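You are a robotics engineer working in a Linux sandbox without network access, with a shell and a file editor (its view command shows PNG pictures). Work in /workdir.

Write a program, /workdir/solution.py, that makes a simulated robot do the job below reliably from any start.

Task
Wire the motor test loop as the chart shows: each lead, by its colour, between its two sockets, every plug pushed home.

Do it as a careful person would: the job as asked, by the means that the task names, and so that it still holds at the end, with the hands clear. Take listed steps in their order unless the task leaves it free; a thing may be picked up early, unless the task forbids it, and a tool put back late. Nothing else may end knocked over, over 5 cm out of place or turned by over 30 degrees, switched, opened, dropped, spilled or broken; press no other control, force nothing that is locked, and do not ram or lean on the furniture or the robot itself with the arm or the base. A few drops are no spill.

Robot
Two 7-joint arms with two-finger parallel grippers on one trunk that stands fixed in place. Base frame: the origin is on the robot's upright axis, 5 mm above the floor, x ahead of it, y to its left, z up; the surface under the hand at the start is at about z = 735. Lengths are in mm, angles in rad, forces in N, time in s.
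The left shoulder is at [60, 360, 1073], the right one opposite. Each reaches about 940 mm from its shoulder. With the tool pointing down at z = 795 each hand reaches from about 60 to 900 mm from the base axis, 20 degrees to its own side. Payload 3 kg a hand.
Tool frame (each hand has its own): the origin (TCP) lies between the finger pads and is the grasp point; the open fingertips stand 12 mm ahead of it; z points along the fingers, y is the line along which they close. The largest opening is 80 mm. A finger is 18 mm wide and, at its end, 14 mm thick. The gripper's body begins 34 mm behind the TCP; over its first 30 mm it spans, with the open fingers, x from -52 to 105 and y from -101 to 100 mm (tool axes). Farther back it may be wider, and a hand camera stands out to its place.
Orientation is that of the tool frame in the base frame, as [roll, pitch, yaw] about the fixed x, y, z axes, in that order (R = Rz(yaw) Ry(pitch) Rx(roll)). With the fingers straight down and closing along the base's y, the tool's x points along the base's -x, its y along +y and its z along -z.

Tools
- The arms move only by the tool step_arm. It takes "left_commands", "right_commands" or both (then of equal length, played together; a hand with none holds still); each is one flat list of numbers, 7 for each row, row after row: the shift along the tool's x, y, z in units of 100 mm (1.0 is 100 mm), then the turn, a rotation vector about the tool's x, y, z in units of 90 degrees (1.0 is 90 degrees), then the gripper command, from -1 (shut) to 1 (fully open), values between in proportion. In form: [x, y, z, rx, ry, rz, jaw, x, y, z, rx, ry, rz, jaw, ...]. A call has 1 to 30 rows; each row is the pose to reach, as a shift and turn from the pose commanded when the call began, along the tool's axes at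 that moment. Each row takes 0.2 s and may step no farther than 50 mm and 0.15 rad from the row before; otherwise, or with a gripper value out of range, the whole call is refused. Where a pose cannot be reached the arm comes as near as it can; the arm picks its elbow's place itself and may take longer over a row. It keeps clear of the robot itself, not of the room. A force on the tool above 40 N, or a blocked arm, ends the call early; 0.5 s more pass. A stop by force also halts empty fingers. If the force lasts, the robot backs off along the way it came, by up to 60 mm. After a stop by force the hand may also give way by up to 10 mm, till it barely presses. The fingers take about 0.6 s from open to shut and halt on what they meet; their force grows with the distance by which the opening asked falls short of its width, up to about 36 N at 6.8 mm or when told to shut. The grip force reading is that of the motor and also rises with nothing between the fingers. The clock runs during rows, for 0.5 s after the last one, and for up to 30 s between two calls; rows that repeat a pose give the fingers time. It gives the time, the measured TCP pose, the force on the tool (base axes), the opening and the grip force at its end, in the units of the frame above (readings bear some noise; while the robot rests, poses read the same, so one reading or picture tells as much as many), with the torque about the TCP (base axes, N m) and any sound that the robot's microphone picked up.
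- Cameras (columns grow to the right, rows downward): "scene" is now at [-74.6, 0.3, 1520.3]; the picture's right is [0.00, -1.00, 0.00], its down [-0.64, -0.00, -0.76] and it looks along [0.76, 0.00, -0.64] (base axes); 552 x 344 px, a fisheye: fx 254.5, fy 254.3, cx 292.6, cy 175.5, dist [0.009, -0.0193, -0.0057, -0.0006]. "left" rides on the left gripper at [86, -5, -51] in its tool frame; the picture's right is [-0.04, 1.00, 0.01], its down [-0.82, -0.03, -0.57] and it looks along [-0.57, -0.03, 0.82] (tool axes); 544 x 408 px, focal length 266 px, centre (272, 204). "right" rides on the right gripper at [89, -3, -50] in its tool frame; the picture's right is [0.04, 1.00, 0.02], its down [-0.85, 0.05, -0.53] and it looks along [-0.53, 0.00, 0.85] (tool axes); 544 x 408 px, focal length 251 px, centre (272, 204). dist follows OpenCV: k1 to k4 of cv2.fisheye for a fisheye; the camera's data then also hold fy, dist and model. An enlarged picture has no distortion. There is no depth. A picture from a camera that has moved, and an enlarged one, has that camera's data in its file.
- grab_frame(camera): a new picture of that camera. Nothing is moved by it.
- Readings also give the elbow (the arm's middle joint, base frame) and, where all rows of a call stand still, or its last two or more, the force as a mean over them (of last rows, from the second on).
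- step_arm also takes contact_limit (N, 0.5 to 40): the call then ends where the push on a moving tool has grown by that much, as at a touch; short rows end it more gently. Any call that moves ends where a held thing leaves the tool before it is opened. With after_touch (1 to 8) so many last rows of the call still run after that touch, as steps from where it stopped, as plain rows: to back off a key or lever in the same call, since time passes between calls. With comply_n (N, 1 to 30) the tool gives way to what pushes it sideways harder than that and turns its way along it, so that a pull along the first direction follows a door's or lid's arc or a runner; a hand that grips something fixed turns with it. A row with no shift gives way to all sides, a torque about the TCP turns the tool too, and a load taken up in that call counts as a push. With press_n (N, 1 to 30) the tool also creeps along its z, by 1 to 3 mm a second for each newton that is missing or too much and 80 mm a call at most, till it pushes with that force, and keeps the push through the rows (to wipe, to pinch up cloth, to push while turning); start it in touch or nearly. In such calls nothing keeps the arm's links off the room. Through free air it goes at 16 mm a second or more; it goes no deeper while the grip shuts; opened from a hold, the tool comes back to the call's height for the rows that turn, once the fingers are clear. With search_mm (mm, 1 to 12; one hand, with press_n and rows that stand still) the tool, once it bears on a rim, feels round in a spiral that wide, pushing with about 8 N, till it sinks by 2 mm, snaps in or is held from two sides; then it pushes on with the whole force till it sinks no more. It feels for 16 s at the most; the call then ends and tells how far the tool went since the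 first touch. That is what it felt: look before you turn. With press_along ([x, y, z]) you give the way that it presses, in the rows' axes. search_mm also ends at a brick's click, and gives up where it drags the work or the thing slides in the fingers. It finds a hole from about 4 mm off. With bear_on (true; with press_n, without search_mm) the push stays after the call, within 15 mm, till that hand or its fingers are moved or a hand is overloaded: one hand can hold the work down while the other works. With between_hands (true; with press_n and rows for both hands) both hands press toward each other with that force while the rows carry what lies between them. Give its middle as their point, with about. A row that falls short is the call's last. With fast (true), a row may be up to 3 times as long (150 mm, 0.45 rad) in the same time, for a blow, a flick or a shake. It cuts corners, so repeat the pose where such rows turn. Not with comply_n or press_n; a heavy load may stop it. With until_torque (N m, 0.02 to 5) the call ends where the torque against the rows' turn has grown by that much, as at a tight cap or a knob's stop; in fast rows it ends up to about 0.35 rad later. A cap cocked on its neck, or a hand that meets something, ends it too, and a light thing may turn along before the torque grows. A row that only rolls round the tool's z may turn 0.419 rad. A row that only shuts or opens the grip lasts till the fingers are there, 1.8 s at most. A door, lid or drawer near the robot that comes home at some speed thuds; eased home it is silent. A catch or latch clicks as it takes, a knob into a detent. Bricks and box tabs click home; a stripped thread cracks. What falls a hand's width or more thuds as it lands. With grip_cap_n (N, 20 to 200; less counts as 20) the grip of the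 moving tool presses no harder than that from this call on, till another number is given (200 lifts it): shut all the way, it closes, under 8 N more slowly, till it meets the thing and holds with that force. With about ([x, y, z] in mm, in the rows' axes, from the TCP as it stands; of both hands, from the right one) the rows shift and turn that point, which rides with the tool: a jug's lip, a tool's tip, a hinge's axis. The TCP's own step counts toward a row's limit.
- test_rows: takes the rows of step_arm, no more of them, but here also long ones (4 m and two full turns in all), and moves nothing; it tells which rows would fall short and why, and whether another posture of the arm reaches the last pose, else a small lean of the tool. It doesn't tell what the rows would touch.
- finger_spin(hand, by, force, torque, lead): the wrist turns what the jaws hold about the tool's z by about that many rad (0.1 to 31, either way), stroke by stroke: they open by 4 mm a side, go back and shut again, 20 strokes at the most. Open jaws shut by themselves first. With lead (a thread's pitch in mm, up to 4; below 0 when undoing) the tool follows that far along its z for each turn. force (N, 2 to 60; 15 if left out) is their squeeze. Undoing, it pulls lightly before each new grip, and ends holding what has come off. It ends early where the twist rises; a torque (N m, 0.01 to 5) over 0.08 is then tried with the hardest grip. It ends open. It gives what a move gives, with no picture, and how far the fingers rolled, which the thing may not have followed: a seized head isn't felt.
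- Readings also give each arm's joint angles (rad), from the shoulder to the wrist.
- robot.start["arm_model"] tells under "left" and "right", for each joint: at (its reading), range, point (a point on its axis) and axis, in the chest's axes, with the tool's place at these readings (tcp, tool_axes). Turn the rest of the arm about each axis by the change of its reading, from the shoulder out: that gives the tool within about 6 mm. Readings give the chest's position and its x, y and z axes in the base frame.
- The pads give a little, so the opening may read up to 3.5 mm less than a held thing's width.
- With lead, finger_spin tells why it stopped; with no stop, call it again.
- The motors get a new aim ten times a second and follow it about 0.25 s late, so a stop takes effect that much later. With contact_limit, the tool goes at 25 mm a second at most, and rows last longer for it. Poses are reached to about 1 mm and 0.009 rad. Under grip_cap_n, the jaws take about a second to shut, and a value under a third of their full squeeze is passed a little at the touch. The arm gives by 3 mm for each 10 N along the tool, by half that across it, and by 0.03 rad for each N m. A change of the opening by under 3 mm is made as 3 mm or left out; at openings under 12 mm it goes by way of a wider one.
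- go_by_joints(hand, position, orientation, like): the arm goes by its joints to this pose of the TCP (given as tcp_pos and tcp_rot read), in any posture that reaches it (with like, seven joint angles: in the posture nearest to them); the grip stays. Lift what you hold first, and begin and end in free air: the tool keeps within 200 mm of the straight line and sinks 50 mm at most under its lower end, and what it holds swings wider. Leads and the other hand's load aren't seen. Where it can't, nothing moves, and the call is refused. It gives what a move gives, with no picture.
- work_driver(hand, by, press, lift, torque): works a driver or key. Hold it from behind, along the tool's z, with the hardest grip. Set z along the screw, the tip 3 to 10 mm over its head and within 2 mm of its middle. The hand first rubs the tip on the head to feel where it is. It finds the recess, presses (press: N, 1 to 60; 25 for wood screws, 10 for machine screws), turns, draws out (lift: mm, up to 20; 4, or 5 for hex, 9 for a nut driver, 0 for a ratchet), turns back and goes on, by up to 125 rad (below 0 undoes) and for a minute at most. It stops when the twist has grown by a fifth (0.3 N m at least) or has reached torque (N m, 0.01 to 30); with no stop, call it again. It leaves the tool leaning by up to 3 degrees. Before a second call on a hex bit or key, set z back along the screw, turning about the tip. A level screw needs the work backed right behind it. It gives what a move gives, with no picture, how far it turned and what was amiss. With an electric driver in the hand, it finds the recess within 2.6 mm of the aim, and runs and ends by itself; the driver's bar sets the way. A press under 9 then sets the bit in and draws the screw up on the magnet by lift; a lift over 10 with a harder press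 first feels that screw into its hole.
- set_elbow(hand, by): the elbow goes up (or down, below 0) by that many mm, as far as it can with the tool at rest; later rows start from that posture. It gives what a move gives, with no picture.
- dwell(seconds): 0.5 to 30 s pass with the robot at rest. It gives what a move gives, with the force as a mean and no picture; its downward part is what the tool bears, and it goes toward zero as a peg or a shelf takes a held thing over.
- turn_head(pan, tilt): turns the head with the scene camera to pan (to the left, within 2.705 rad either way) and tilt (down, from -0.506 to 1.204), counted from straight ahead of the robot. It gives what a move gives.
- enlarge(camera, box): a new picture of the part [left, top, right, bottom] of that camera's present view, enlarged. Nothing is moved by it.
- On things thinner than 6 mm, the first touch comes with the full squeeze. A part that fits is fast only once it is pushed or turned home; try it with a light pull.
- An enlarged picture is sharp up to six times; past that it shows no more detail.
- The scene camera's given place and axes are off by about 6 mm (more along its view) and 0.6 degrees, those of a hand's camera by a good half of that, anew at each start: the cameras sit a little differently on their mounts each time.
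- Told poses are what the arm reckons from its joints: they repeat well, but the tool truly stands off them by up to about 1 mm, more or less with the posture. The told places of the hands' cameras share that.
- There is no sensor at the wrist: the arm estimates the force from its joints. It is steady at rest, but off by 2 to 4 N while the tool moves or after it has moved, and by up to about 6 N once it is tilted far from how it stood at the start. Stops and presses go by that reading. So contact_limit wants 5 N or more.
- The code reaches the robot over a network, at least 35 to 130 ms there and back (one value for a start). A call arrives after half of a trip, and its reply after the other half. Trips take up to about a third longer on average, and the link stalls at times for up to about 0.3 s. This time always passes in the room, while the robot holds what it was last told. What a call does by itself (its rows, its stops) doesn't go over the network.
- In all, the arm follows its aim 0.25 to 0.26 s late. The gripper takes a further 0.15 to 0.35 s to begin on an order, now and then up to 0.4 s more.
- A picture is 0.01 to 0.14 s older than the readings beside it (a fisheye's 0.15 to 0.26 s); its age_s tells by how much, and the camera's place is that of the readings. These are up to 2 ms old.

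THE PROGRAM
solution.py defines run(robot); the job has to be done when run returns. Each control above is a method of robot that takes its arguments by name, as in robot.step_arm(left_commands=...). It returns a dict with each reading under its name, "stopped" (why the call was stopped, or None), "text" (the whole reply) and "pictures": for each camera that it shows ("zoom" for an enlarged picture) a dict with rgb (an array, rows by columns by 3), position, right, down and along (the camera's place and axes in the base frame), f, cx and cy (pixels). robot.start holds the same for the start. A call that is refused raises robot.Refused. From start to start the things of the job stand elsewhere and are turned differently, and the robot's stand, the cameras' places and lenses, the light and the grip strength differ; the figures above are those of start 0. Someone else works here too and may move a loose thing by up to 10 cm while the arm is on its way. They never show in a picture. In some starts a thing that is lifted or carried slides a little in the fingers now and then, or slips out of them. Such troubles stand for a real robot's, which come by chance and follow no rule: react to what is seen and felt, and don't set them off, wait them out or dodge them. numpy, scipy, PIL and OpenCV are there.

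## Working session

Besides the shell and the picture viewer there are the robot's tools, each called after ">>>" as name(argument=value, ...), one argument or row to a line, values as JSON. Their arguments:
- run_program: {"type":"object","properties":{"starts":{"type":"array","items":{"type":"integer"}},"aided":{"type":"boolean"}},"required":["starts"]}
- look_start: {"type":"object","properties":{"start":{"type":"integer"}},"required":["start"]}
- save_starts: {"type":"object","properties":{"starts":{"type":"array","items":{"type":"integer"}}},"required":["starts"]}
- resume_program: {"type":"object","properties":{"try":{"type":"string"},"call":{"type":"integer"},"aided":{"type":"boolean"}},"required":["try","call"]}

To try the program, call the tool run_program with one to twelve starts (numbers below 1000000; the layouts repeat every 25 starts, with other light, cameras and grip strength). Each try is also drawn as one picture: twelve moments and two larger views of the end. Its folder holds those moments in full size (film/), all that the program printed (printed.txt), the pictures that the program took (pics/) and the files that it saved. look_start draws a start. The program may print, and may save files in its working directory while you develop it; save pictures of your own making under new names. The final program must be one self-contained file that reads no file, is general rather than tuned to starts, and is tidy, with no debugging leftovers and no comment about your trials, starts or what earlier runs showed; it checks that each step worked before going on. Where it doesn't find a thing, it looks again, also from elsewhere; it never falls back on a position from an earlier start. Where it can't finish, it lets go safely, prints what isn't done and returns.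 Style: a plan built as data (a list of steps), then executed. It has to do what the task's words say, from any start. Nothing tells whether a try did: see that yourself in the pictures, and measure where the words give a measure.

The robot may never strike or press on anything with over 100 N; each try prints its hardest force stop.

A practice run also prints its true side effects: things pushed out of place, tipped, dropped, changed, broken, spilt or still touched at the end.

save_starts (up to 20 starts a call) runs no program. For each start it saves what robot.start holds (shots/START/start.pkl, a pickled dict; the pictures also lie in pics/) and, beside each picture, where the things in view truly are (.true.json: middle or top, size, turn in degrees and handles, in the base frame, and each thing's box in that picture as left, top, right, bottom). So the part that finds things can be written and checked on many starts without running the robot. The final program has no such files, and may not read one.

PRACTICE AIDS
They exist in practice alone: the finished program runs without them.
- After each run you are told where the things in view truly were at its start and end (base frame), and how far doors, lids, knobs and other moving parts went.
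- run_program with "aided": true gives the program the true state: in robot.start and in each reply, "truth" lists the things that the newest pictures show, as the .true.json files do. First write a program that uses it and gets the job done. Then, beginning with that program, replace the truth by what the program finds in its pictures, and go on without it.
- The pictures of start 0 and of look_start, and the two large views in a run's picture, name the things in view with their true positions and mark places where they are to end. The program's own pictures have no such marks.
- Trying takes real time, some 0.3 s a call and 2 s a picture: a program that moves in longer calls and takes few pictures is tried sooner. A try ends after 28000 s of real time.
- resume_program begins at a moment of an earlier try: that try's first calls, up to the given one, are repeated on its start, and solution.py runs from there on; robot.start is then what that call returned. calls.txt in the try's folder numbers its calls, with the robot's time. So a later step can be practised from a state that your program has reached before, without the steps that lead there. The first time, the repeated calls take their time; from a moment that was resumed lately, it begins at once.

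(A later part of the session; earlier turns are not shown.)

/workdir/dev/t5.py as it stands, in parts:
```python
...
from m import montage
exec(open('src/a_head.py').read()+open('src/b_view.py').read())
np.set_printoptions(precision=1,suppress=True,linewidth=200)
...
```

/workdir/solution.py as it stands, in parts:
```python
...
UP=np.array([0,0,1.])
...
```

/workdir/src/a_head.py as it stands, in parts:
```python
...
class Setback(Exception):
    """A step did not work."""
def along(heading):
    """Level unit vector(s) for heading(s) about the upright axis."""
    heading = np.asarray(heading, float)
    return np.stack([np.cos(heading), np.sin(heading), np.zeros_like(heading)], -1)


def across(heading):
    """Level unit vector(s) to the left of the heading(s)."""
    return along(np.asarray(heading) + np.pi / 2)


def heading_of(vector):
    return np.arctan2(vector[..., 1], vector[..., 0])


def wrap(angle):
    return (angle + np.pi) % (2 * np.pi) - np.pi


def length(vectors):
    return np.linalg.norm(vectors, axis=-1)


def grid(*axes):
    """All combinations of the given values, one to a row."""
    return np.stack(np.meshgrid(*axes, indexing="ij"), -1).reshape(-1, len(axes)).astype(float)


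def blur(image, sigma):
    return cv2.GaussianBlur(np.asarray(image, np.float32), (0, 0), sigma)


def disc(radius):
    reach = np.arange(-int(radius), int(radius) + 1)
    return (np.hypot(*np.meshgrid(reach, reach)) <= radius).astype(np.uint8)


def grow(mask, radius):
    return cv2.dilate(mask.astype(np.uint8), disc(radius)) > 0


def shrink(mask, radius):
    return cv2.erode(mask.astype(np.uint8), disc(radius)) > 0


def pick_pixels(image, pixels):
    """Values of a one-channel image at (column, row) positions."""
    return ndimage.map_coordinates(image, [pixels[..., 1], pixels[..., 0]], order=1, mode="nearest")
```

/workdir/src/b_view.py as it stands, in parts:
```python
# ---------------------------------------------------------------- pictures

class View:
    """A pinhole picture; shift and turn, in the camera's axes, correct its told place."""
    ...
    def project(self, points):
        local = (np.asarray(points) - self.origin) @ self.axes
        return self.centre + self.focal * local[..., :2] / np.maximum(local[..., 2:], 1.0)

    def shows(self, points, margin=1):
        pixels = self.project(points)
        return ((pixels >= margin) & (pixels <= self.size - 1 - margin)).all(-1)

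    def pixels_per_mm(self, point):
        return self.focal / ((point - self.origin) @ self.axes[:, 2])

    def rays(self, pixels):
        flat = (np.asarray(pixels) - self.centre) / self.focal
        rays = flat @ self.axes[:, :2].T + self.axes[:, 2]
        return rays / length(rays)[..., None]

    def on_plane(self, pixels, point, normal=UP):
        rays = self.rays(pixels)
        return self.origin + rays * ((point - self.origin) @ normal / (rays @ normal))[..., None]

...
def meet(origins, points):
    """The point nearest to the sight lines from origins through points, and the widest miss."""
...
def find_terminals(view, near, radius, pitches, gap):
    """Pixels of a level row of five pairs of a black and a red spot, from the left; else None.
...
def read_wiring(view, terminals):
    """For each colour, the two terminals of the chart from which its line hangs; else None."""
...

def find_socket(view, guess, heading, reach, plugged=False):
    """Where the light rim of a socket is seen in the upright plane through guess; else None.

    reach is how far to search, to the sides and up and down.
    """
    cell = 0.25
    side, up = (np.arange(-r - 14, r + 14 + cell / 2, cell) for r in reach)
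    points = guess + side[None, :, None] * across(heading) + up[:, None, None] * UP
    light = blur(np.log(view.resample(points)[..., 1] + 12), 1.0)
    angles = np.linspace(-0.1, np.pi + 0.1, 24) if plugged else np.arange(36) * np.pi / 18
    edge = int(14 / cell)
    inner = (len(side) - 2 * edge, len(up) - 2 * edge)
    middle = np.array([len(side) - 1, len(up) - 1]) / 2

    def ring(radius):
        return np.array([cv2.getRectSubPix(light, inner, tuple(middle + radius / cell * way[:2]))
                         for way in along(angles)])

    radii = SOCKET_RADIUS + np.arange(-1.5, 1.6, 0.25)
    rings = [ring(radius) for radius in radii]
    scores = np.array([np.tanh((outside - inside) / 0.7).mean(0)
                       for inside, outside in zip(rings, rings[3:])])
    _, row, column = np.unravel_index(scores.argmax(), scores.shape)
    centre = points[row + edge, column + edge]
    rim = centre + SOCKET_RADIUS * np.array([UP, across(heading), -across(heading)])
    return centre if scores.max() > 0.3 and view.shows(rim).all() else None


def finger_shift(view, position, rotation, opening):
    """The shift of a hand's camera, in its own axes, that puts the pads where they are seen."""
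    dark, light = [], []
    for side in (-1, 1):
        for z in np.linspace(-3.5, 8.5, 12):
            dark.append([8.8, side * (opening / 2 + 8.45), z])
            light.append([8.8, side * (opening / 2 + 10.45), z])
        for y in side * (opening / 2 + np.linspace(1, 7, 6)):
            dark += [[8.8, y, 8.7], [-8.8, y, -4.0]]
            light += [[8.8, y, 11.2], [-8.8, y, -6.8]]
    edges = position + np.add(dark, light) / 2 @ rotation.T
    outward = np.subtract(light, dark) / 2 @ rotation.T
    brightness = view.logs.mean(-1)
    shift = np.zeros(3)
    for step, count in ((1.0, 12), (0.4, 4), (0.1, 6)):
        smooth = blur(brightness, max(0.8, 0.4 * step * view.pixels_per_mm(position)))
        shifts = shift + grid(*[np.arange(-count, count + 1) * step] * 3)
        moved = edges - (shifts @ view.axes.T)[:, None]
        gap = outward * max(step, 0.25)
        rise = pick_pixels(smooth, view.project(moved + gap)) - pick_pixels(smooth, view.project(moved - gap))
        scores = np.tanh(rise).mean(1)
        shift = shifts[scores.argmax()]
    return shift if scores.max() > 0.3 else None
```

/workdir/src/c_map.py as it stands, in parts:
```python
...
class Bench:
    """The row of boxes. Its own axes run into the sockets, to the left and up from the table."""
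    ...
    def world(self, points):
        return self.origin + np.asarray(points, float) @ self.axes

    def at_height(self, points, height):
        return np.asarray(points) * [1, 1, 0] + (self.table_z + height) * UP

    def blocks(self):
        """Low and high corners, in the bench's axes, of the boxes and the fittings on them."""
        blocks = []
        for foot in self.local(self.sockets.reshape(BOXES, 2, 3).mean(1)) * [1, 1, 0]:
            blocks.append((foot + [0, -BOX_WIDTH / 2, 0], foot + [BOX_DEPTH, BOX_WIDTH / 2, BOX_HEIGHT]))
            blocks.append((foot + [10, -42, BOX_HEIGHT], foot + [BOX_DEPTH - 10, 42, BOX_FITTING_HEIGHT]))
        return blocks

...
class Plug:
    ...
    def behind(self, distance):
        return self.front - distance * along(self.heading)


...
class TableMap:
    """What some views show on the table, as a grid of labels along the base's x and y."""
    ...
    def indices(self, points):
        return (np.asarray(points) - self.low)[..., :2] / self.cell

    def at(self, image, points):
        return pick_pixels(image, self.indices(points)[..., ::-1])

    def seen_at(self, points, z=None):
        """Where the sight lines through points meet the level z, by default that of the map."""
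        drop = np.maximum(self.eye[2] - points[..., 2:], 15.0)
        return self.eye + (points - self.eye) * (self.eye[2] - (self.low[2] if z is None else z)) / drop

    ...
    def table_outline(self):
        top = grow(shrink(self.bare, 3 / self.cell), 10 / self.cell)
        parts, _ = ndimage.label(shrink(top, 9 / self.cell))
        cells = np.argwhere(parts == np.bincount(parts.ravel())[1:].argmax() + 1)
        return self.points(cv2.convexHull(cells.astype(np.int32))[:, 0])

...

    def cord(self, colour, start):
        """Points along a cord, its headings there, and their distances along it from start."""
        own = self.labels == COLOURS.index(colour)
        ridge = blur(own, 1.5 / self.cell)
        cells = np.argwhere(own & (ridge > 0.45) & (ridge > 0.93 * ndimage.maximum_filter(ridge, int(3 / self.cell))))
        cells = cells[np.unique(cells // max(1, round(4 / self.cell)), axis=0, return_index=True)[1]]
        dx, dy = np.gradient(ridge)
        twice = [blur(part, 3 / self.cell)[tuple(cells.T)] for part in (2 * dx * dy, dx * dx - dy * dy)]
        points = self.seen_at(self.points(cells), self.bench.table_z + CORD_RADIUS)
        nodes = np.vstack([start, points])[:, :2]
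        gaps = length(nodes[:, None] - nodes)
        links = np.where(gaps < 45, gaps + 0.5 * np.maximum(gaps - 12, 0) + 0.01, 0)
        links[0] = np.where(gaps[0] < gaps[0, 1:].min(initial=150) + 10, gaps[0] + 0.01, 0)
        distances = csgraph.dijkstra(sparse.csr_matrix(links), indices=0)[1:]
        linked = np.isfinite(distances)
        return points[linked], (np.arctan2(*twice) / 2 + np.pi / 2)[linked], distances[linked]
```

View /workdir/dev/v2.png

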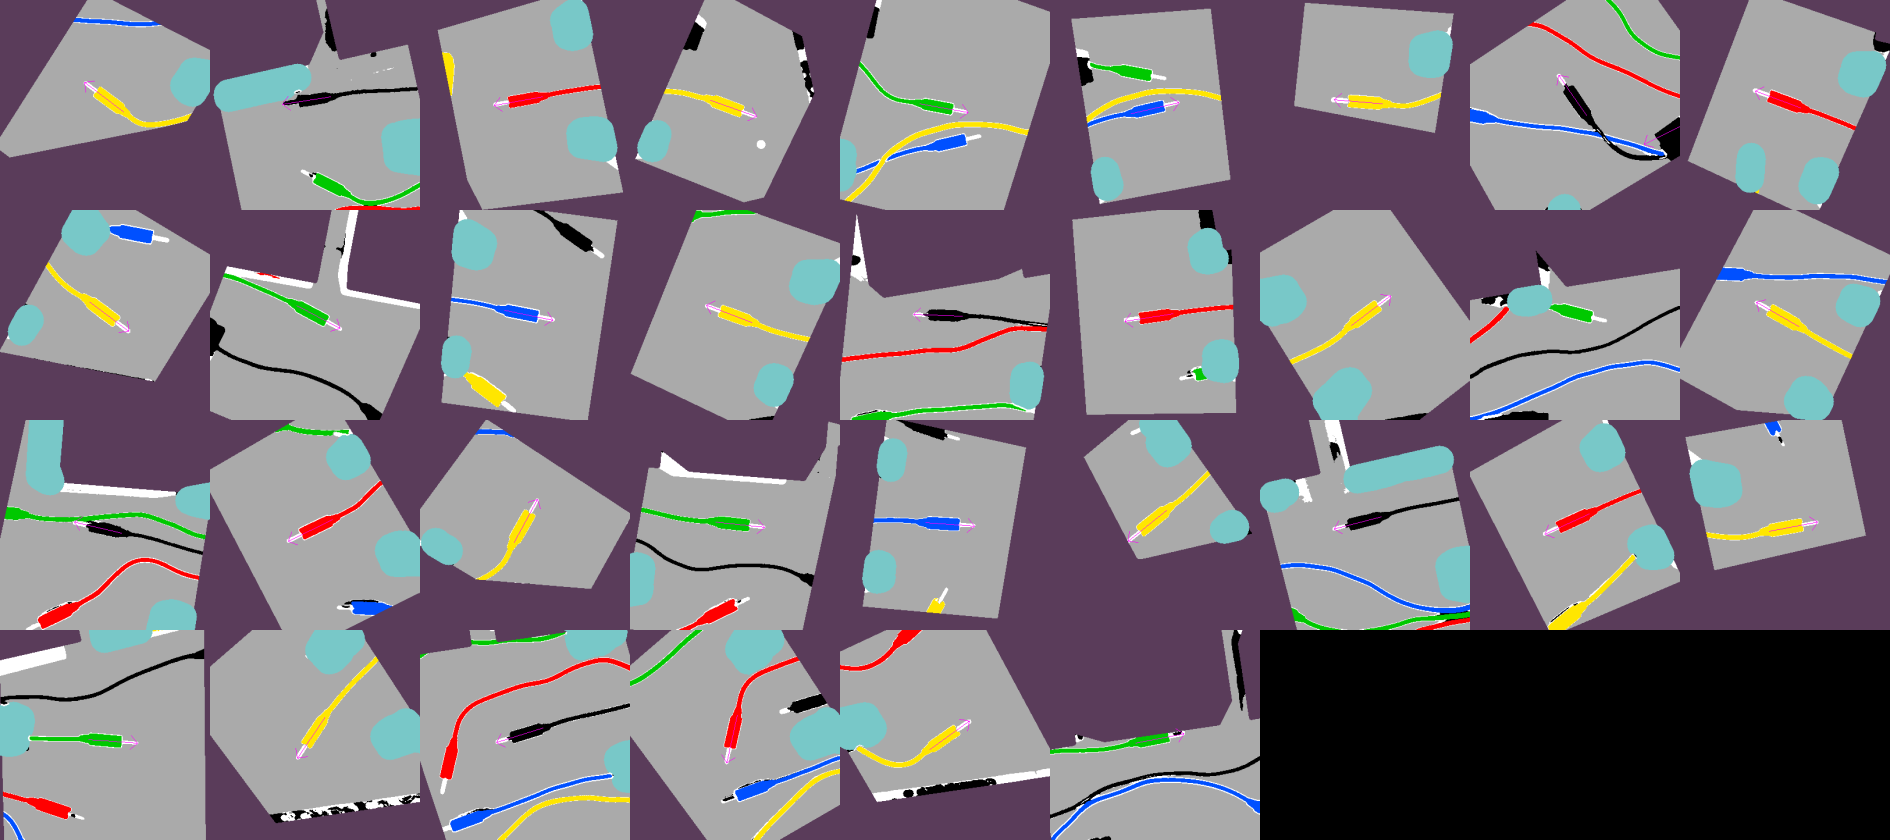

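```bash
cd /workdir && python3 - <<'E'
s=open('src/b_view.py').read()
a=s.index('def find_socket');b=s.index('def finger_shift')
s=s[:a]+'''def find_socket(view, guess, heading, is_red, reach):
    """The middle of a socket's disc within reach of guess, by its light rim; else None.

    The sight line to it is exact; its distance is rough.
    """
    angles = np.arange(28) * np.pi / 14
    spokes = np.outer(np.cos(angles), across(heading)) + np.outer(np.sin(angles), UP)
    warmth = view.logs[..., 0] - view.logs[..., 1]
    scale = view.pixels_per_mm(guess)
    centre = guess
    for step, count, stretch in ((1.0, reach, 0.05), (0.3, 5, 0.012), (0.08, 5, 0.004)):
        offsets = grid(*[np.arange(-count, count + 1) * step] * 2, [0])
        tries = view.origin + (centre + offsets - view.origin) * (1 + stretch * np.arange(-3, 4))[:, None, None]
        tries = tries.reshape(-1, 1, 3)
        light = blur(view.logs[..., 1], max(0.6, 0.4 * step * scale))
        gap = max(0.7 * step, 0.8 / scale)
        outside, inside = (pick_pixels(light, view.project(tries + spokes * (SOCKET_RADIUS + side * gap)))
                           for side in (1, -1))
        red = pick_pixels(warmth, view.project(tries + spokes[::4] * 7)).mean(1) > 0.55
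        scores = np.tanh((outside - inside) / 0.4).mean(1) * (red == is_red)
        centre = tries[scores.argmax(), 0]
    whole = view.shows(centre + spokes * (SOCKET_RADIUS + 1)).all()
    return centre if whole and scores.max() > 0.6 else None


'''+s[b:]
open('src/b_view.py','w').write(s)
s=open('src/c_map.py').read()
a=s.index('    def cord(self')
s=s[:a]+'''    def cord(self, colour, start):
        """Points along a cord, its headings there towards start, and how far along it start is."""
        own = self.labels == COLOURS.index(colour)
        ridge = blur(own, 1.5 / self.cell)
        crest = ridge > np.maximum(0.45, 0.93 * ndimage.maximum_filter(ridge, int(3 / self.cell) | 1))
        cells = np.argwhere(own & crest)
        cells = cells[np.unique(cells // round(5 / self.cell), axis=0, return_index=True)[1]]
        dx, dy = np.gradient(ridge)
        twice = [blur(part, 3 / self.cell)[tuple(cells.T)] for part in (2 * dx * dy, dx * dx - dy * dy)]
        headings = np.arctan2(*twice) / 2 + np.pi / 2
        points = self.seen_at(self.points(cells), self.bench.table_z + CORD_RADIUS)
        nodes = np.vstack([start, points])[:, :2]
        gaps = length(nodes[:, None] - nodes)
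        links = np.where(gaps < 45, gaps + 0.5 * np.maximum(gaps - 12, 0) + 0.01, 0)
        links[0] = np.where(gaps[0] < gaps[0, 1:].min(initial=150) + 10, gaps[0] + 0.01, 0)
        distances = csgraph.dijkstra(sparse.csr_matrix(links), indices=0)[1:]
        linked = np.isfinite(distances)
        points, headings, distances = points[linked], headings[linked], distances[linked]
        steps, gains = points - points[:, None], distances - distances[:, None]
        near = (length(steps) < 20) & (np.abs(gains) < 30)
        away = (np.einsum("ijk,ik->ij", steps, along(headings)) * gains * near).sum(1) > 0
        return points, wrap(headings + np.pi * away), distances

    def clearances(self, colour):
        """Two images: the distance to the lead of this colour, and to everything else."""
        own = self.labels == COLOURS.index(colour)
        odd = (self.labels == OTHER) | (self.labels == COLOURS.index("black"))
        odd = grow(shrink(odd & ~grow(own, 3 / self.cell), 1.1 / self.cell), 1.1 / self.cell)
        foreign = odd | ((self.labels < COLOURS.index("black")) & ~own)
        return [self.distances_to(mask) for mask in (own, foreign)]

    def distances_to(self, mask):
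        return np.minimum(cv2.distanceTransform((~mask).astype(np.uint8), cv2.DIST_L2, 5) * self.cell, 999)


class Skyline:
    """The heights above the table that a hand has to clear: boxes, seated plugs, other things."""

    CELL = 2.0
    LOW = np.array([-520.0, -700.0])
    SHAPE = (380, 750)

    def __init__(self, bench, survey, seated):
        self.bench = bench
        cells = self.LOW + np.indices(self.SHAPE).transpose(1, 2, 0) * self.CELL
        floor = bench.world(np.dstack([cells, np.zeros(self.SHAPE)]))
        aside = np.abs(cells[..., 1]) > np.abs(bench.local(bench.sockets)[:, 1]).max()
        heights = 38.0 * (aside & (survey.at(survey.bulky.astype(np.float32), floor) > 0.5))
        plugs = [(foot + [-BARREL - CONE - 12, -7, 0], foot + [0, 7, PLUG_RADIUS])
                 for foot in bench.local(bench.sockets[list(seated)])]
        for low, high in bench.blocks() + plugs:
            under = ((cells >= low[:2]) & (cells <= high[:2])).all(-1)
            heights[under] = np.maximum(heights[under], high[2])
        self.heights = cv2.dilate(heights, disc(5 / self.CELL))

    def clears(self, points):
        """Whether all points, along the last axis but one, are above what stands there."""
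        local = self.bench.local(points)
        cells = np.clip(np.round((local[..., :2] - self.LOW) / self.CELL), 0, np.subtract(self.SHAPE, 1)).astype(int)
        heights = self.heights[cells[..., 0], cells[..., 1]]
        return ((heights == 0) | (local[..., 2] > heights + 3)).all(-1)


'''
open('src/c_map.py','w').write(s)
E
cat > src/d_arm.py <<'E'
# ---------------------------------------------------------------- the robot

FINGER_TIP, FINGER_HALF_WIDTH, FINGER_THICKNESS = 12.0, 9.0, 14.5
PARK_JOINTS = [-0.19, -0.24, 0.0, 2.31, 0.0, 1.07, -1.76]


def tool_axes(heading, tilt):
    """Tool rotation(s) with the camera towards heading and the fingers tilted that way too."""
    level, tilt = along(heading), np.asarray(tilt, float)[..., None]
    x = np.cos(tilt) * level + np.sin(tilt) * UP
    z = np.sin(tilt) * level - np.cos(tilt) * UP
    return np.stack([x, np.cross(z, x), z], -1)


def finger_drop(tilt):
    """How far the lowest edge of the fingers is below the TCP."""
    return FINGER_TIP * np.cos(tilt) + FINGER_HALF_WIDTH * np.abs(np.sin(tilt))


def finger_hulls(opening):
    """Corner points of the two fingers, in the tool's axes."""
    finger = np.vstack([grid([-9, 9], [0, FINGER_THICKNESS], [FINGER_TIP, -5]), grid([-11, 11], [10, 27], [-24, -35])])
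    return [(finger + [0, opening / 2, 0]) * [1, side, 1] for side in (-1, 1)]


@dataclass(frozen=True)
class Pose:
    position: np.ndarray
    heading: float  # not wrapped: it also tells which way round the wrist is turned
    tilt: float

    @property
    def axes(self):
        return tool_axes(self.heading, self.tilt)

    def shifted(self, by):
        return replace(self, position=self.position + by)

    def at_z(self, z):
        return self.shifted((z - self.position[2]) * UP)


def interpolate(poses, step, turn=0.13):
    """The poses after the first, with as many between them as the step and the turn call for."""
    path = []
    for a, b in zip(poses, poses[1:]):
        shift, swing, lean = b.position - a.position, b.heading - a.heading, b.tilt - a.tilt
        count = int(max(length(shift) / step, np.hypot(swing, lean) / turn)) + 1
        path += [Pose(a.position + part * shift, a.heading + part * swing, a.tilt + part * lean)
                 for part in np.arange(1, count + 1) / count]
    return path


def enlarge(robot, camera, size, pixel, zoom, square=False):
    half = (np.full(2, size[0]) if square else np.asarray(size)) / zoom / 2
    middle = np.clip(pixel, half, size - half)
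    return robot.enlarge(camera=camera, box=np.r_[middle - half, middle + half].tolist())["pictures"]["zoom"]


class Head:
    """The scene camera, a fisheye of which only enlarged, undistorted parts are used."""

    def __init__(self, robot):
        self.robot = robot
        self.frame = None
        self.shift, self.turn = np.zeros(3), np.zeros(3)

    def aim(self, pan, tilt):
        self.robot.turn_head(pan=float(pan), tilt=float(tilt))
        self.robot.dwell(seconds=0.5)
        self.frame = self.robot.grab_frame(camera="scene")["pictures"]["scene"]

    def look(self, point, zoom):
        frame = View(self.frame, self.shift, self.turn)
        local = (point - frame.origin) @ frame.axes
        radius = max(length(local[:2]), 1e-6)
        angle = np.arctan2(radius, local[2])
        angle *= 1 + sum(k * angle ** (2 * i + 2) for i, k in enumerate(self.frame.get("dist", ())))
        pixel = frame.centre + frame.focal * angle * local[:2] / radius
        return View(enlarge(self.robot, "scene", frame.size, pixel, zoom, square=True), self.shift, self.turn)

    def register(self, picture, pixels, points):
        """Correct the camera's place so that the points fall on their pixels."""
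        def misfit(guess):
            misses = View(picture, guess[:3], guess[3:]).project(points) - pixels
            return np.r_[misses.ravel() / 0.5, guess[:3] / 6, guess[3:] / 0.01]

        fit = optimize.least_squares(misfit, np.zeros(6), x_scale=[6] * 3 + [0.01] * 3, loss="soft_l1").x
        self.shift, self.turn = fit[:3], fit[3:]


class Arm:
    """One arm with its gripper and camera."""

    def __init__(self, robot, name):
        self.robot, self.name = robot, name
        self.side = 1 if name == "left" else -1
        self.reply = robot.start
        self.shoulder = np.add(robot.start["chest position"], robot.start["arm_model"][name]["point"][0])
        self.park_pose = Pose(self.shoulder + [460, self.side * 90, 10], self.side * np.pi / 2, 0.0)
        self.asked_opening = self.opening
        self.sounds = []
        self.take_measured_as_aim()
        frame = View(robot.start["pictures"][name])
        self.frame = frame
        self.camera_axes = self.axes.T @ frame.axes
        self.camera_place = self.axes.T @ (frame.origin - self.position)
        self.camera_shift = np.zeros(3)

    # Readings

    @property
    def position(self):
        return np.array(self.reply[f"{self.name}_tcp_pos"])

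    @property
    def axes(self):
        return Rotation.from_euler("xyz", self.reply[f"{self.name}_tcp_rot"]).as_matrix()

    @property
    def opening(self):
        return self.reply[f"{self.name}_opening"]

    @property
    def force(self):
        return np.array(self.reply[f"{self.name}_wrist_force"])

    def to_base(self, points):
        return self.position + np.asarray(points) @ self.axes.T

    def to_tool(self, points):
        return (np.asarray(points) - self.position) @ self.axes

    def take_measured_as_aim(self):
        heading = self.wrist_heading(heading_of(self.axes[:, 1]) + np.pi / 2, self.position)
        tilt = np.arctan2(self.axes[:, 2] @ along(heading), -self.axes[2, 2])
        self.aim, self.aim_axes = Pose(self.position, float(heading), float(tilt)), self.axes

    # Reach and shape

    def wrist_heading(self, heading, position):
        """The heading, give or take full turns, that is nearest the middle of the wrist's range."""
        middle = heading_of(position - self.shoulder) + self.side * 1.95
        return middle + wrap(heading - middle)

    def strain(self, position, heading, tilt):
        """0 for an easy pose, 1 and more where the arm is too stretched or the wrist too twisted."""
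        fingers = tool_axes(heading, tilt)[..., 2]
        span = self.shoulder - (position - 210 * fingers)
        axial = (span * fingers).sum(-1)
        stretch = np.hypot(axial, np.sqrt(np.maximum(length(span) ** 2 - axial ** 2, 0)) - 88)
        twist = np.abs(heading - heading_of(position - self.shoulder) - self.side * 1.95)
        return np.maximum(np.maximum((stretch - 640) / 66, (twist - 2.1) / 0.45), 0)

    def shape(self, opening=24):
        """Points on the outside of the hand, in the tool's axes."""
        width = np.linspace(-102, 102, 17)
        camera = self.camera_place + grid([-16, 0, 16], [-16, 0, 16], [-30, 0]) @ self.camera_axes.T
        return np.vstack([*finger_hulls(opening), camera, grid([-20, 0, 20], width, [-34]),
                          grid([-26, 26], width, [-65]), grid([-32, 32], width[::2], [-100]),
                          grid([-53], [-18, 0, 18], [-44, -85])])

    def can_follow(self, poses):
        rows = self.rows(interpolate([self.aim, *poses], 400, 0.9))
        try:
            return "short" not in self.robot.test_rows(**rows)["text"]
        except self.robot.Refused:
            return False

    # Moves

    def rows(self, poses):
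        rows = [np.r_[(pose.position - self.aim.position) @ self.aim_axes / 100,
                      Rotation.from_matrix(self.aim_axes.T @ pose.axes).as_rotvec() / (np.pi / 2),
                      np.clip(self.asked_opening / 40 - 1, -1, 1)] for pose in poses]
        return {f"{self.name}_commands": np.concatenate(rows).tolist()}

    def send(self, poses, **options):
        """Play one call's rows; tells whether they ran to their end."""
        self.reply = self.robot.step_arm(**self.rows(poses), **options)
        self.sounds.append(str(self.reply.get("heard", "")))
        whole = not self.reply["stopped"] and "out of reach" not in self.reply["text"]
        if whole and "press_n" not in options:
            self.aim, self.aim_axes = poses[-1], poses[-1].axes
        else:
            self.take_measured_as_aim()
        return whole

    def try_move(self, *poses, step=40, opening=None, **options):
        if opening is not None:
            self.asked_opening = opening
        path = interpolate([self.aim, *poses], step)
        return all(self.send(path[i:i + 22], **options) for i in range(0, len(path), 22))

    def move(self, *poses, **options):
        if not self.try_move(*poses, **options):
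            raise Setback(f"the {self.name} arm did not get there ({self.reply['stopped'] or 'out of reach'})")

    def settle(self, pose, tolerance=0.5):
        """Take out what the arm is left short of a pose."""
        for _ in range(2):
            turn = Rotation.from_matrix(self.axes.T @ pose.axes).magnitude()
            if length(self.position - pose.position) > tolerance or turn > 0.012:
                self.take_measured_as_aim()
                self.move(pose)

    def set_opening(self, opening):
        self.try_move(self.aim, opening=opening)

    def press(self, direction, force, **options):
        way = (direction @ self.aim_axes).tolist()
        self.send([self.aim] * (3 if options else 12), press_n=force, press_along=way, **options)

    def park(self, clear_z):
        """Go up to clear_z, then out of the scene camera's way, and into the usual posture."""
        if self.aim is self.park_pose:
            return
        for _ in range(3):
            if (self.try_move(self.aim.at_z(max(clear_z, self.aim.position[2])))
                    and self.try_move(self.park_pose, step=48)):
                break
        else:
            if self.position[2] < clear_z - 30:
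                raise Setback(f"the {self.name} arm cannot get clear")
        try:
            self.reply = self.robot.go_by_joints(
                hand=self.name, position=self.park_pose.position.tolist(), like=PARK_JOINTS,
                orientation=Rotation.from_matrix(self.park_pose.axes).as_euler("xyz").tolist())
        except self.robot.Refused:
            pass
        self.take_measured_as_aim()
        if length(self.position - self.park_pose.position) < 3:
            self.aim, self.aim_axes = self.park_pose, self.park_pose.axes

    # Camera

    def look(self, point=None, zoom=1):
        if point is None:
            return View(self.robot.grab_frame(camera=self.name)["pictures"][self.name], self.camera_shift)
        local = (self.to_tool(point) - self.camera_place) @ self.camera_axes - self.camera_shift
        pixel = self.frame.centre + self.frame.focal * local[:2] / local[2]
        return View(enlarge(self.robot, self.name, self.frame.size, pixel, zoom), self.camera_shift)

    def calibrate_camera(self):
        """Correct the camera's place by where it sees the fingers; tells whether that worked."""
        view = View(self.look(self.to_base([5, 0, 3]), 2.1).picture)
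        shift = finger_shift(view, self.position, self.axes, self.opening)
        if shift is not None:
            self.camera_shift = shift
        return shift is not None


E
cat > src/e_plan.py <<'E'
# ---------------------------------------------------------------- choosing what to do with a lead

PLUG_TILTS = np.radians([30, 40])  # tilts at which a hand can push a plug home without meeting a box
GRIP_BEHIND = 19.0  # from the barrel's front to the middle of the grip
USABLE_CORD = 385.0
LONGEST_DANGLE = 120.0  # a plug that is farther along its cord is dragged instead of lifted
CLEAR_HEIGHT = 150.0  # a hand whose TCP is this high above the table clears everything on it


@dataclass(frozen=True)
class Grasp:
    arm: Arm
    pose: Pose  # with the fingers on the table
    opening: float
    point: np.ndarray  # on the lead, between the pads
    lead_heading: float  # of the lead there, towards the plug's pin
    to_front: float  # along the lead from there to the barrel's front
    cost: float

    @property
    def on_barrel(self):
        return self.to_front < BARREL

    @property
    def can_plug(self):
        return self.on_barrel and self.pose.tilt >= PLUG_TILTS[0] and abs(wrap(self.pose.heading - self.lead_heading)) < 0.1


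@dataclass(frozen=True)
class Transfer:
    """Take a lead, then push its plug into a socket or lay it down where it is better to take."""
    grasp: Grasp
    goal: Pose
    socket: int = None


@dataclass(frozen=True)
class Lead:
    colour: str
    open_sockets: list
    anchor: np.ndarray  # where the cord leaves a seated plug, or None
    setbacks: list  # grasps that came to nothing


class Planner:
    """Chooses the next transfer for a lead. Leniency is how many mm of finger room may be missing."""

    def __init__(self, bench, survey, skyline, lead, leniency):
        self.bench, self.survey, self.skyline = bench, survey, skyline
        self.lead, self.leniency = lead, leniency

    def grasps(self, table, arms, points, headings, to_front, radius, styles):
        """The grasps that are free and in reach, the best first.

        Each style (turn of the hand from the lead, tilt, opening, cost) is tried at each point.
        """
        place, style = grid(range(len(points)), range(len(styles))).astype(int).T
        points, headings, to_front = points[place], headings[place], to_front[place]
        turn, tilt, opening, cost = np.asarray(styles)[style].T
        ahead, aside = along(headings + turn), across(headings + turn)

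        # The stretch of the fingertips, ahead of the TCP, that is lower than a given height.
        def low_stretch(height):
            slope, way = np.tan(np.abs(tilt)) + 1e-6, np.where(tilt < 0, -1, 1)
            edge = FINGER_TIP * np.sin(tilt) - way * FINGER_HALF_WIDTH * np.cos(tilt)
            return edge - way * height * slope, edge + way * np.minimum(height / slope, 18 * np.cos(tilt))

        positions = self.bench.at_height(points - ahead * np.mean(low_stretch(radius), axis=0)[:, None],
                                         finger_drop(tilt)[:, None])
        stations = np.linspace(*low_stretch(7.0), 5).T

        def room(distances, offsets):
            offsets = np.hstack([offsets, -offsets])
            spots = (positions[:, None, None] + ahead[:, None, None] * stations[:, :, None, None]
                     + aside[:, None, None] * offsets[:, None, :, None])
            return table.at(distances, spots).min((1, 2))

        own, foreign = table.clearances(self.lead.colour)
        under = opening[:, None] / 2 + np.linspace(0, FINGER_THICKNESS, 5)
        between = opening[:, None] / 2 * np.linspace(0.2, 0.8, 3)
        spare = np.minimum(np.minimum(room(foreign, under), room(foreign, between)) - 2,
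                           room(own, under + (3 if radius > CORD_RADIUS else 0)) * 3 - 3)
        cost = cost + np.maximum(5 - spare, 0) * 0.25 + np.abs(to_front - 55) / 70 * (radius == CORD_RADIUS)
        for setback in self.lead.setbacks:
            cost = cost + (length(points - setback.point) < 15) * (0.8 + 0.8 * (tilt == setback.pose.tilt))
        found = []
        for arm in arms:
            wrist = arm.wrist_heading(headings + turn, positions)
            strain = arm.strain(positions, wrist, tilt)
            good = np.flatnonzero((strain < 1) & (spare >= -self.leniency))
            hands = positions[good, None] + arm.shape() @ tool_axes(wrist[good], tilt[good]).transpose(0, 2, 1)
            found += [Grasp(arm, Pose(positions[i], wrist[i], tilt[i]), opening[i], points[i], headings[i],
                            to_front[i], cost[i] + strain[i]) for i in good[self.skyline.clears(hands)]]
        return sorted(found, key=lambda grasp: grasp.cost)

    def barrel_grasps(self, table, arms, plug):
        leans = [(0, PLUG_TILTS[0], 0), (0, PLUG_TILTS[1], 0.6), (0, 0, -0.3), (np.pi, 0, -0.3), (np.pi, PLUG_TILTS[0], 0)]
        styles = [(turn, tilt, opening, cost + (22 - opening) * 0.15)
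                  for turn, tilt, cost in leans for opening in (22, 19, 16)]
        return self.grasps(table, arms, plug.behind(GRIP_BEHIND)[None], np.array([plug.heading]),
                           np.array([GRIP_BEHIND]), PLUG_RADIUS, styles)

    def cord_grasps(self, table, arms, points, headings, to_front):
        styles = [(flip + np.radians(skew), np.radians(tilt), opening, (skew / 35) ** 2 + abs(tilt) / 22)
                  for flip in (0, np.pi) for tilt in (0, -15, 15, 30)
                  for skew, opening in ((0, 15), (25, 24), (-25, 24), (50, 42), (-50, 42))]
        return self.grasps(table, arms, points, headings, to_front, CORD_RADIUS, styles) if len(points) else []

    def home_pose(self, arm, socket, tilt):
        """About where the hand is when its plug is home, or None if it cannot get there."""
        position = (self.bench.sockets[socket] - GRIP_BEHIND * along(self.bench.heading)
                    + (finger_drop(tilt) - PLUG_RADIUS) * UP)
        pose = Pose(position, arm.wrist_heading(self.bench.heading, position), tilt)
        return pose if arm.strain(position, pose.heading, tilt) < 1 else None

    def plugging(self, grasps, other_end):
        """The transfers that take one of these grasps straight to a socket, with their costs."""
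        options = []
        for grasp, socket in itertools.product(grasps, self.lead.open_sockets):
            goal = self.home_pose(grasp.arm, socket, grasp.pose.tilt) if grasp.can_plug else None
            if goal is None:
                continue
            cost = grasp.cost + grasp.arm.strain(goal.position, goal.heading, goal.tilt)
            if other_end is not None:
                rest = self.bench.sockets[[s for s in self.lead.open_sockets if s != socket][0]]
                crossed = (rest - goal.position) @ (other_end - grasp.point) < 0
                drag = length(goal.position - other_end) - length(grasp.point - other_end)
                cost += 3 * crossed + max(drag, 0) / 60
            options.append((cost, Transfer(grasp, goal, socket)))
        return options

    def laying(self, grasp, arms):
        """The transfer that lays the plug where a hand can take it to its socket; else None."""
        bench, survey, arm = self.bench, self.survey, grasp.arm
        spots = grid(np.arange(-250, -75, 10), np.arange(-330, 331, 10), np.radians(np.arange(-75, 76, 15)))
        points, headings = bench.world(spots * [1, 1, 0]), bench.heading + spots[:, 2]

        # The hand that takes the plug next has to reach both it and a socket.
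        positions = bench.at_height(points, finger_drop(PLUG_TILTS[0]))
        tilts = np.full(len(spots), PLUG_TILTS[0])
        cost = np.full(len(spots), np.inf)
        for taker, socket in itertools.product(arms, self.lead.open_sockets):
            if self.home_pose(taker, socket, PLUG_TILTS[0]) is not None:
                wrist = taker.wrist_heading(headings, positions)
                strain = np.max([taker.strain(positions, wrist + play, tilts) for play in (-0.35, 0.35)], axis=0)
                way = length(points - bench.sockets[socket]) + length(grasp.point - bench.sockets[socket])
                cost = np.minimum(cost, np.where(strain < 1, 1.5 * strain + way / 250, np.inf))

        # This hand lets go with the lead pointing the way that the plug is to point.
        trail = min(grasp.to_front - GRIP_BEHIND, LONGEST_DANGLE)
        drops = bench.at_height(points - trail * along(headings), finger_drop(grasp.pose.tilt))
        wrist = arm.wrist_heading(headings + grasp.pose.heading - grasp.lead_heading, drops)
        leans = np.full(len(spots), grasp.pose.tilt)
        strain = np.maximum(arm.strain(drops, wrist, leans), arm.strain(positions, wrist, leans))
        cost += np.where(strain < 1, strain, np.inf) + np.abs(wrist - grasp.pose.heading) ** 2 / 6
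        cost += length(drops - grasp.point) / 250
        edge = survey.distances_to(~survey.on_table)
        cost[(survey.at(edge, points) < 45) | (survey.at(edge, drops) < 25)] = np.inf
        if self.lead.anchor is not None:
            slack = max(USABLE_CORD - 30 - grasp.to_front, length(grasp.point - self.lead.anchor))
            cost[length(drops - self.lead.anchor) > slack] = np.inf
        if trail == LONGEST_DANGLE:
            cost += np.maximum(bench.local(drops)[:, 0] + 250, 0) / 30

        # There has to be room for the fingers, and the more the less sure the landing is.
        own, foreign = survey.clearances(self.lead.colour)
        patch = grid([-12, 2, 16], [-20, -10, 0, 10, 20])
        patches = points[:, None] + along(headings)[:, None] * patch[:, :1] + across(headings)[:, None] * patch[:, 1:]
        spare = survey.at(foreign, patches).min(1)
        cost += np.maximum(25 - spare, 0) / 8 + 4 * (spare < 7)
        cost += np.maximum(12 - survey.at(foreign, drops), 0) / 8
        cost += (survey.at(own, patches).min(1) < 7) & (length(points - grasp.point) > 90)
        for i in np.argsort(cost)[:400]:
            if np.isinf(cost[i]):
                break
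            goal = Pose(drops[i], wrist[i], grasp.pose.tilt)
            taken = [Pose(positions[i] + 12 * along(bench.heading), headings[i] + play, tilts[i]) for play in (-0.5, 0.5)]
            if all(self.skyline.clears(pose.position + arm.shape() @ pose.axes.T) for pose in [goal] + taken):
                return Transfer(grasp, goal)
        return None

    def layings(self, grasps, arms):
        """Transfers for the best of these grasps, one for each arm and way round."""
        tried = set()
        for grasp in grasps:
            kind = (grasp.arm, np.cos(grasp.pose.heading - grasp.lead_heading) > 0, grasp.pose.tilt > 0.3)
            if kind not in tried:
                tried.add(kind)
                transfer = self.laying(grasp, arms)
                if transfer:
                    yield transfer

    def drawing_out(self, end, beyond, arms):
        """Transfers that take a plug by its cord; the plug's front is beyond mm past the point end."""
        points, headings, distances = self.survey.cord(self.lead.colour, end)
        distances = distances + beyond
        usable = (distances > BARREL + CONE + 14) & (distances < (330 if self.lead.anchor is None else 280))
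        grasps = self.cord_grasps(self.survey, arms, points[usable], headings[usable], distances[usable])
        return self.layings(grasps, arms)

    def hidden_end(self, plugs):
        """Where the cord goes out of sight, coming from the end of it that is known; else None."""
        start = plugs[0].front if plugs else self.lead.anchor
        if start is None:
            cells = np.argwhere(self.survey.labels == COLOURS.index(self.lead.colour))
            if not len(cells):
                return None
            start = self.survey.points(cells[length(cells - np.median(cells, axis=0)).argmin()])
        points, _, distances = self.survey.cord(self.lead.colour, start)
        return points[distances.argmax()] if len(points) else None

    def transfers(self, arms, plugs):
        """What could be done next with the lead whose loose plugs these are, the best first."""
        grasps = [self.barrel_grasps(self.survey, arms, plug) for plug in plugs]
        awkward = [plug for plug, found in zip(plugs, grasps) if not found or found[0].cost > 3.5]
        for plug in awkward:
            if self.bench.local(plug.front)[0] > -110:
                yield from self.drawing_out(plug.front, 0, arms)
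        direct = [self.plugging(found, plugs[1 - i].front if len(plugs) == 2 else None) for i, found in enumerate(grasps)]
        yield from (transfer for cost, transfer in sorted(sum(direct, []), key=lambda option: option[0])
                    if transfer.grasp.cost < 4)
        yield from self.layings(sorted((g for g in sum(grasps, []) if g.cost < 4), key=lambda g: g.cost), arms)
        for plug in plugs:
            yield from self.drawing_out(plug.front, 0, arms)
        end = self.hidden_end(plugs) if len(plugs) < len(self.lead.open_sockets) else None
        if end is not None:
            yield from self.drawing_out(end, 60, arms)

    def revised(self, transfer, table, plugs, arms):
        """What the same hand could do in place of a transfer, going by a closer look."""
        grasp = transfer.grasp
        for plug in sorted(plugs, key=lambda plug: length(plug.front - grasp.point))[:1]:
            grasps = [g for g in self.barrel_grasps(table, [grasp.arm], plug) if g.cost < 4]
            if grasp.on_barrel:
                direct = self.plugging(grasps, None)
                yield from (t for _, t in sorted(direct, key=lambda o: (o[1].socket != transfer.socket, o[0])))
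                yield from self.layings(grasps, arms)
                points, headings, distances = table.cord(self.lead.colour, plug.front)
                usable = distances > BARREL + CONE + 14
                yield from self.layings(self.cord_grasps(
                    table, [grasp.arm], points[usable], headings[usable], distances[usable]), arms)
        if not grasp.on_barrel:
            points, headings, _ = table.cord(self.lead.colour, grasp.point)
            headings = grasp.lead_heading + wrap(2 * (headings - grasp.lead_heading)) / 2
            distances = grasp.to_front - (points - grasp.point) @ along(grasp.lead_heading)
            usable = ((length(points - grasp.point) < 35) & (distances > BARREL + CONE + 12)
                      & (np.abs(headings - grasp.lead_heading) < 0.8))
            yield from self.layings(self.cord_grasps(
                table, [grasp.arm], points[usable], headings[usable], distances[usable]), arms)


E
cat > src/f_job.py <<'E'
# ---------------------------------------------------------------- the job

LOOK_OPENING = 60.0
STANDOFF = 75.0  # how far short of home the hand stops to look at socket and plug


class Job:
    """The robot, what it has found out, and the steps that it can take."""

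    def __init__(self, robot):
        self.robot = robot
        self.head = Head(robot)
        self.arms = [Arm(robot, "left"), Arm(robot, "right")]
        self.bench = None
        self.skyline = None
        self.sighting = None  # the picture in which the boxes were found, and the sockets' pixels
        self.wiring = {}  # colour -> its two sockets, counted from the left
        self.seated = {}  # socket -> colour of the plug that is home in it
        self.sockets_for = {}  # arm -> the sockets' places as that arm reckons them

    def park(self):
        table_z = self.bench.table_z if self.bench else ROUGH_TABLE_Z
        for arm in self.arms:
            arm.park(table_z + CLEAR_HEIGHT)

    # Finding things

    def find_boxes(self):
        for pan, tilt in ((0.04, 0.68), (0.15, 0.62), (-0.1, 0.72), (0.45, 0.68), (-0.4, 0.68)):
            self.head.aim(pan, tilt)
            near = 800 * along(pan) + (ROUGH_TABLE_Z + SOCKET_HEIGHT) * UP
            view = self.head.look(near, 2.6)
            pixels = find_terminals(view, near, SOCKET_RADIUS, (112, 152), 0.365)
            if pixels is not None:
                self.bench = Bench(view.on_plane(pixels, near))
                self.sighting = view.picture, pixels
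                return
        raise Setback("the row of boxes is not to be seen")

    def read_chart(self):
        for aside, zoom in ((0, 3.6), (100, 5), (-100, 5), (0, 5), (280, 3.6), (-280, 3.6)):
            near = self.bench.world([280, aside, 170])
            view = self.head.look(near, zoom)
            terminals = find_terminals(view, near, 7.0, (62, 104), 0.42)
            self.wiring = (terminals is not None and read_wiring(view, terminals)) or {}
            if self.wiring:
                return
        raise Setback("the chart cannot be read")

    def sweep_poses(self, arm, back, height):
        """Poses along the row, from the arm's own end, that show each box from both sides."""
        middles = self.bench.local(self.bench.sockets)[:, 1].reshape(BOXES, 2).mean(1)
        stops = np.r_[middles[0] + 45, (middles[1:] + middles[:-1]) / 2, middles[-1] - 45]
        for aside in stops[::arm.side]:
            position = self.bench.world([-back, aside, height])
            pose = Pose(position, arm.wrist_heading(self.bench.heading, position), np.radians(40))
            if arm.strain(position, pose.heading, pose.tilt) < 1:
                yield pose

    def sight_sockets(self, arm, back, height):
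        """The sockets that one hand's camera can place from two sides, by their numbers."""
        sights = [[] for _ in self.bench.sockets]
        offset, reach, shifts = np.zeros(3), 40, []
        for pose in self.sweep_poses(arm, back, height):
            if not arm.try_move(pose, opening=40):
                break
            if len(shifts) < 2 and arm.calibrate_camera():
                shifts.append(arm.camera_shift)
            view = arm.look()
            for number, guess in enumerate(self.bench.sockets):
                if view.shows(guess + offset, 12):
                    seen = find_socket(view, guess + offset, self.bench.heading, number % 2, reach)
                    if seen is not None:
                        sights[number].append((view.picture, view.project(seen)))
                        offset, reach = seen - guess, 16
        self.park()
        if not shifts:
            raise Setback(f"the {arm.name} camera does not make out its fingers")
        arm.camera_shift = np.mean(shifts, axis=0)
        found = {}
        for number, pairs in enumerate(sights):
            views = [(View(picture, arm.camera_shift), pixel) for picture, pixel in pairs]
            if len(views) > 1:
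                point, miss = meet([v.origin for v, _ in views], [v.origin + v.rays(pixel) for v, pixel in views])
                if miss < 2.5:
                    found[number] = point
        return found

    def measure_sockets(self):
        found = {arm: {} for arm in self.arms}
        for back, height in ((115, 75), (95, 90), (135, 100)):
            for arm in self.arms:
                found[arm] = {**self.sight_sockets(arm, back, height), **found[arm]}
            places = [[own[n] for own in found.values() if n in own] for n in range(2 * BOXES)]
            if all(places):
                self.bench = Bench([np.mean(place, axis=0) for place in places])
                self.head.register(*self.sighting, self.bench.sockets)
                for arm, own in found.items():
                    self.sockets_for[arm] = [own.get(n, shared) for n, shared in enumerate(self.bench.sockets)]
                return
        raise Setback("not all sockets can be measured")

    def survey(self):
        """Map the table with the scene camera."""
        self.park()
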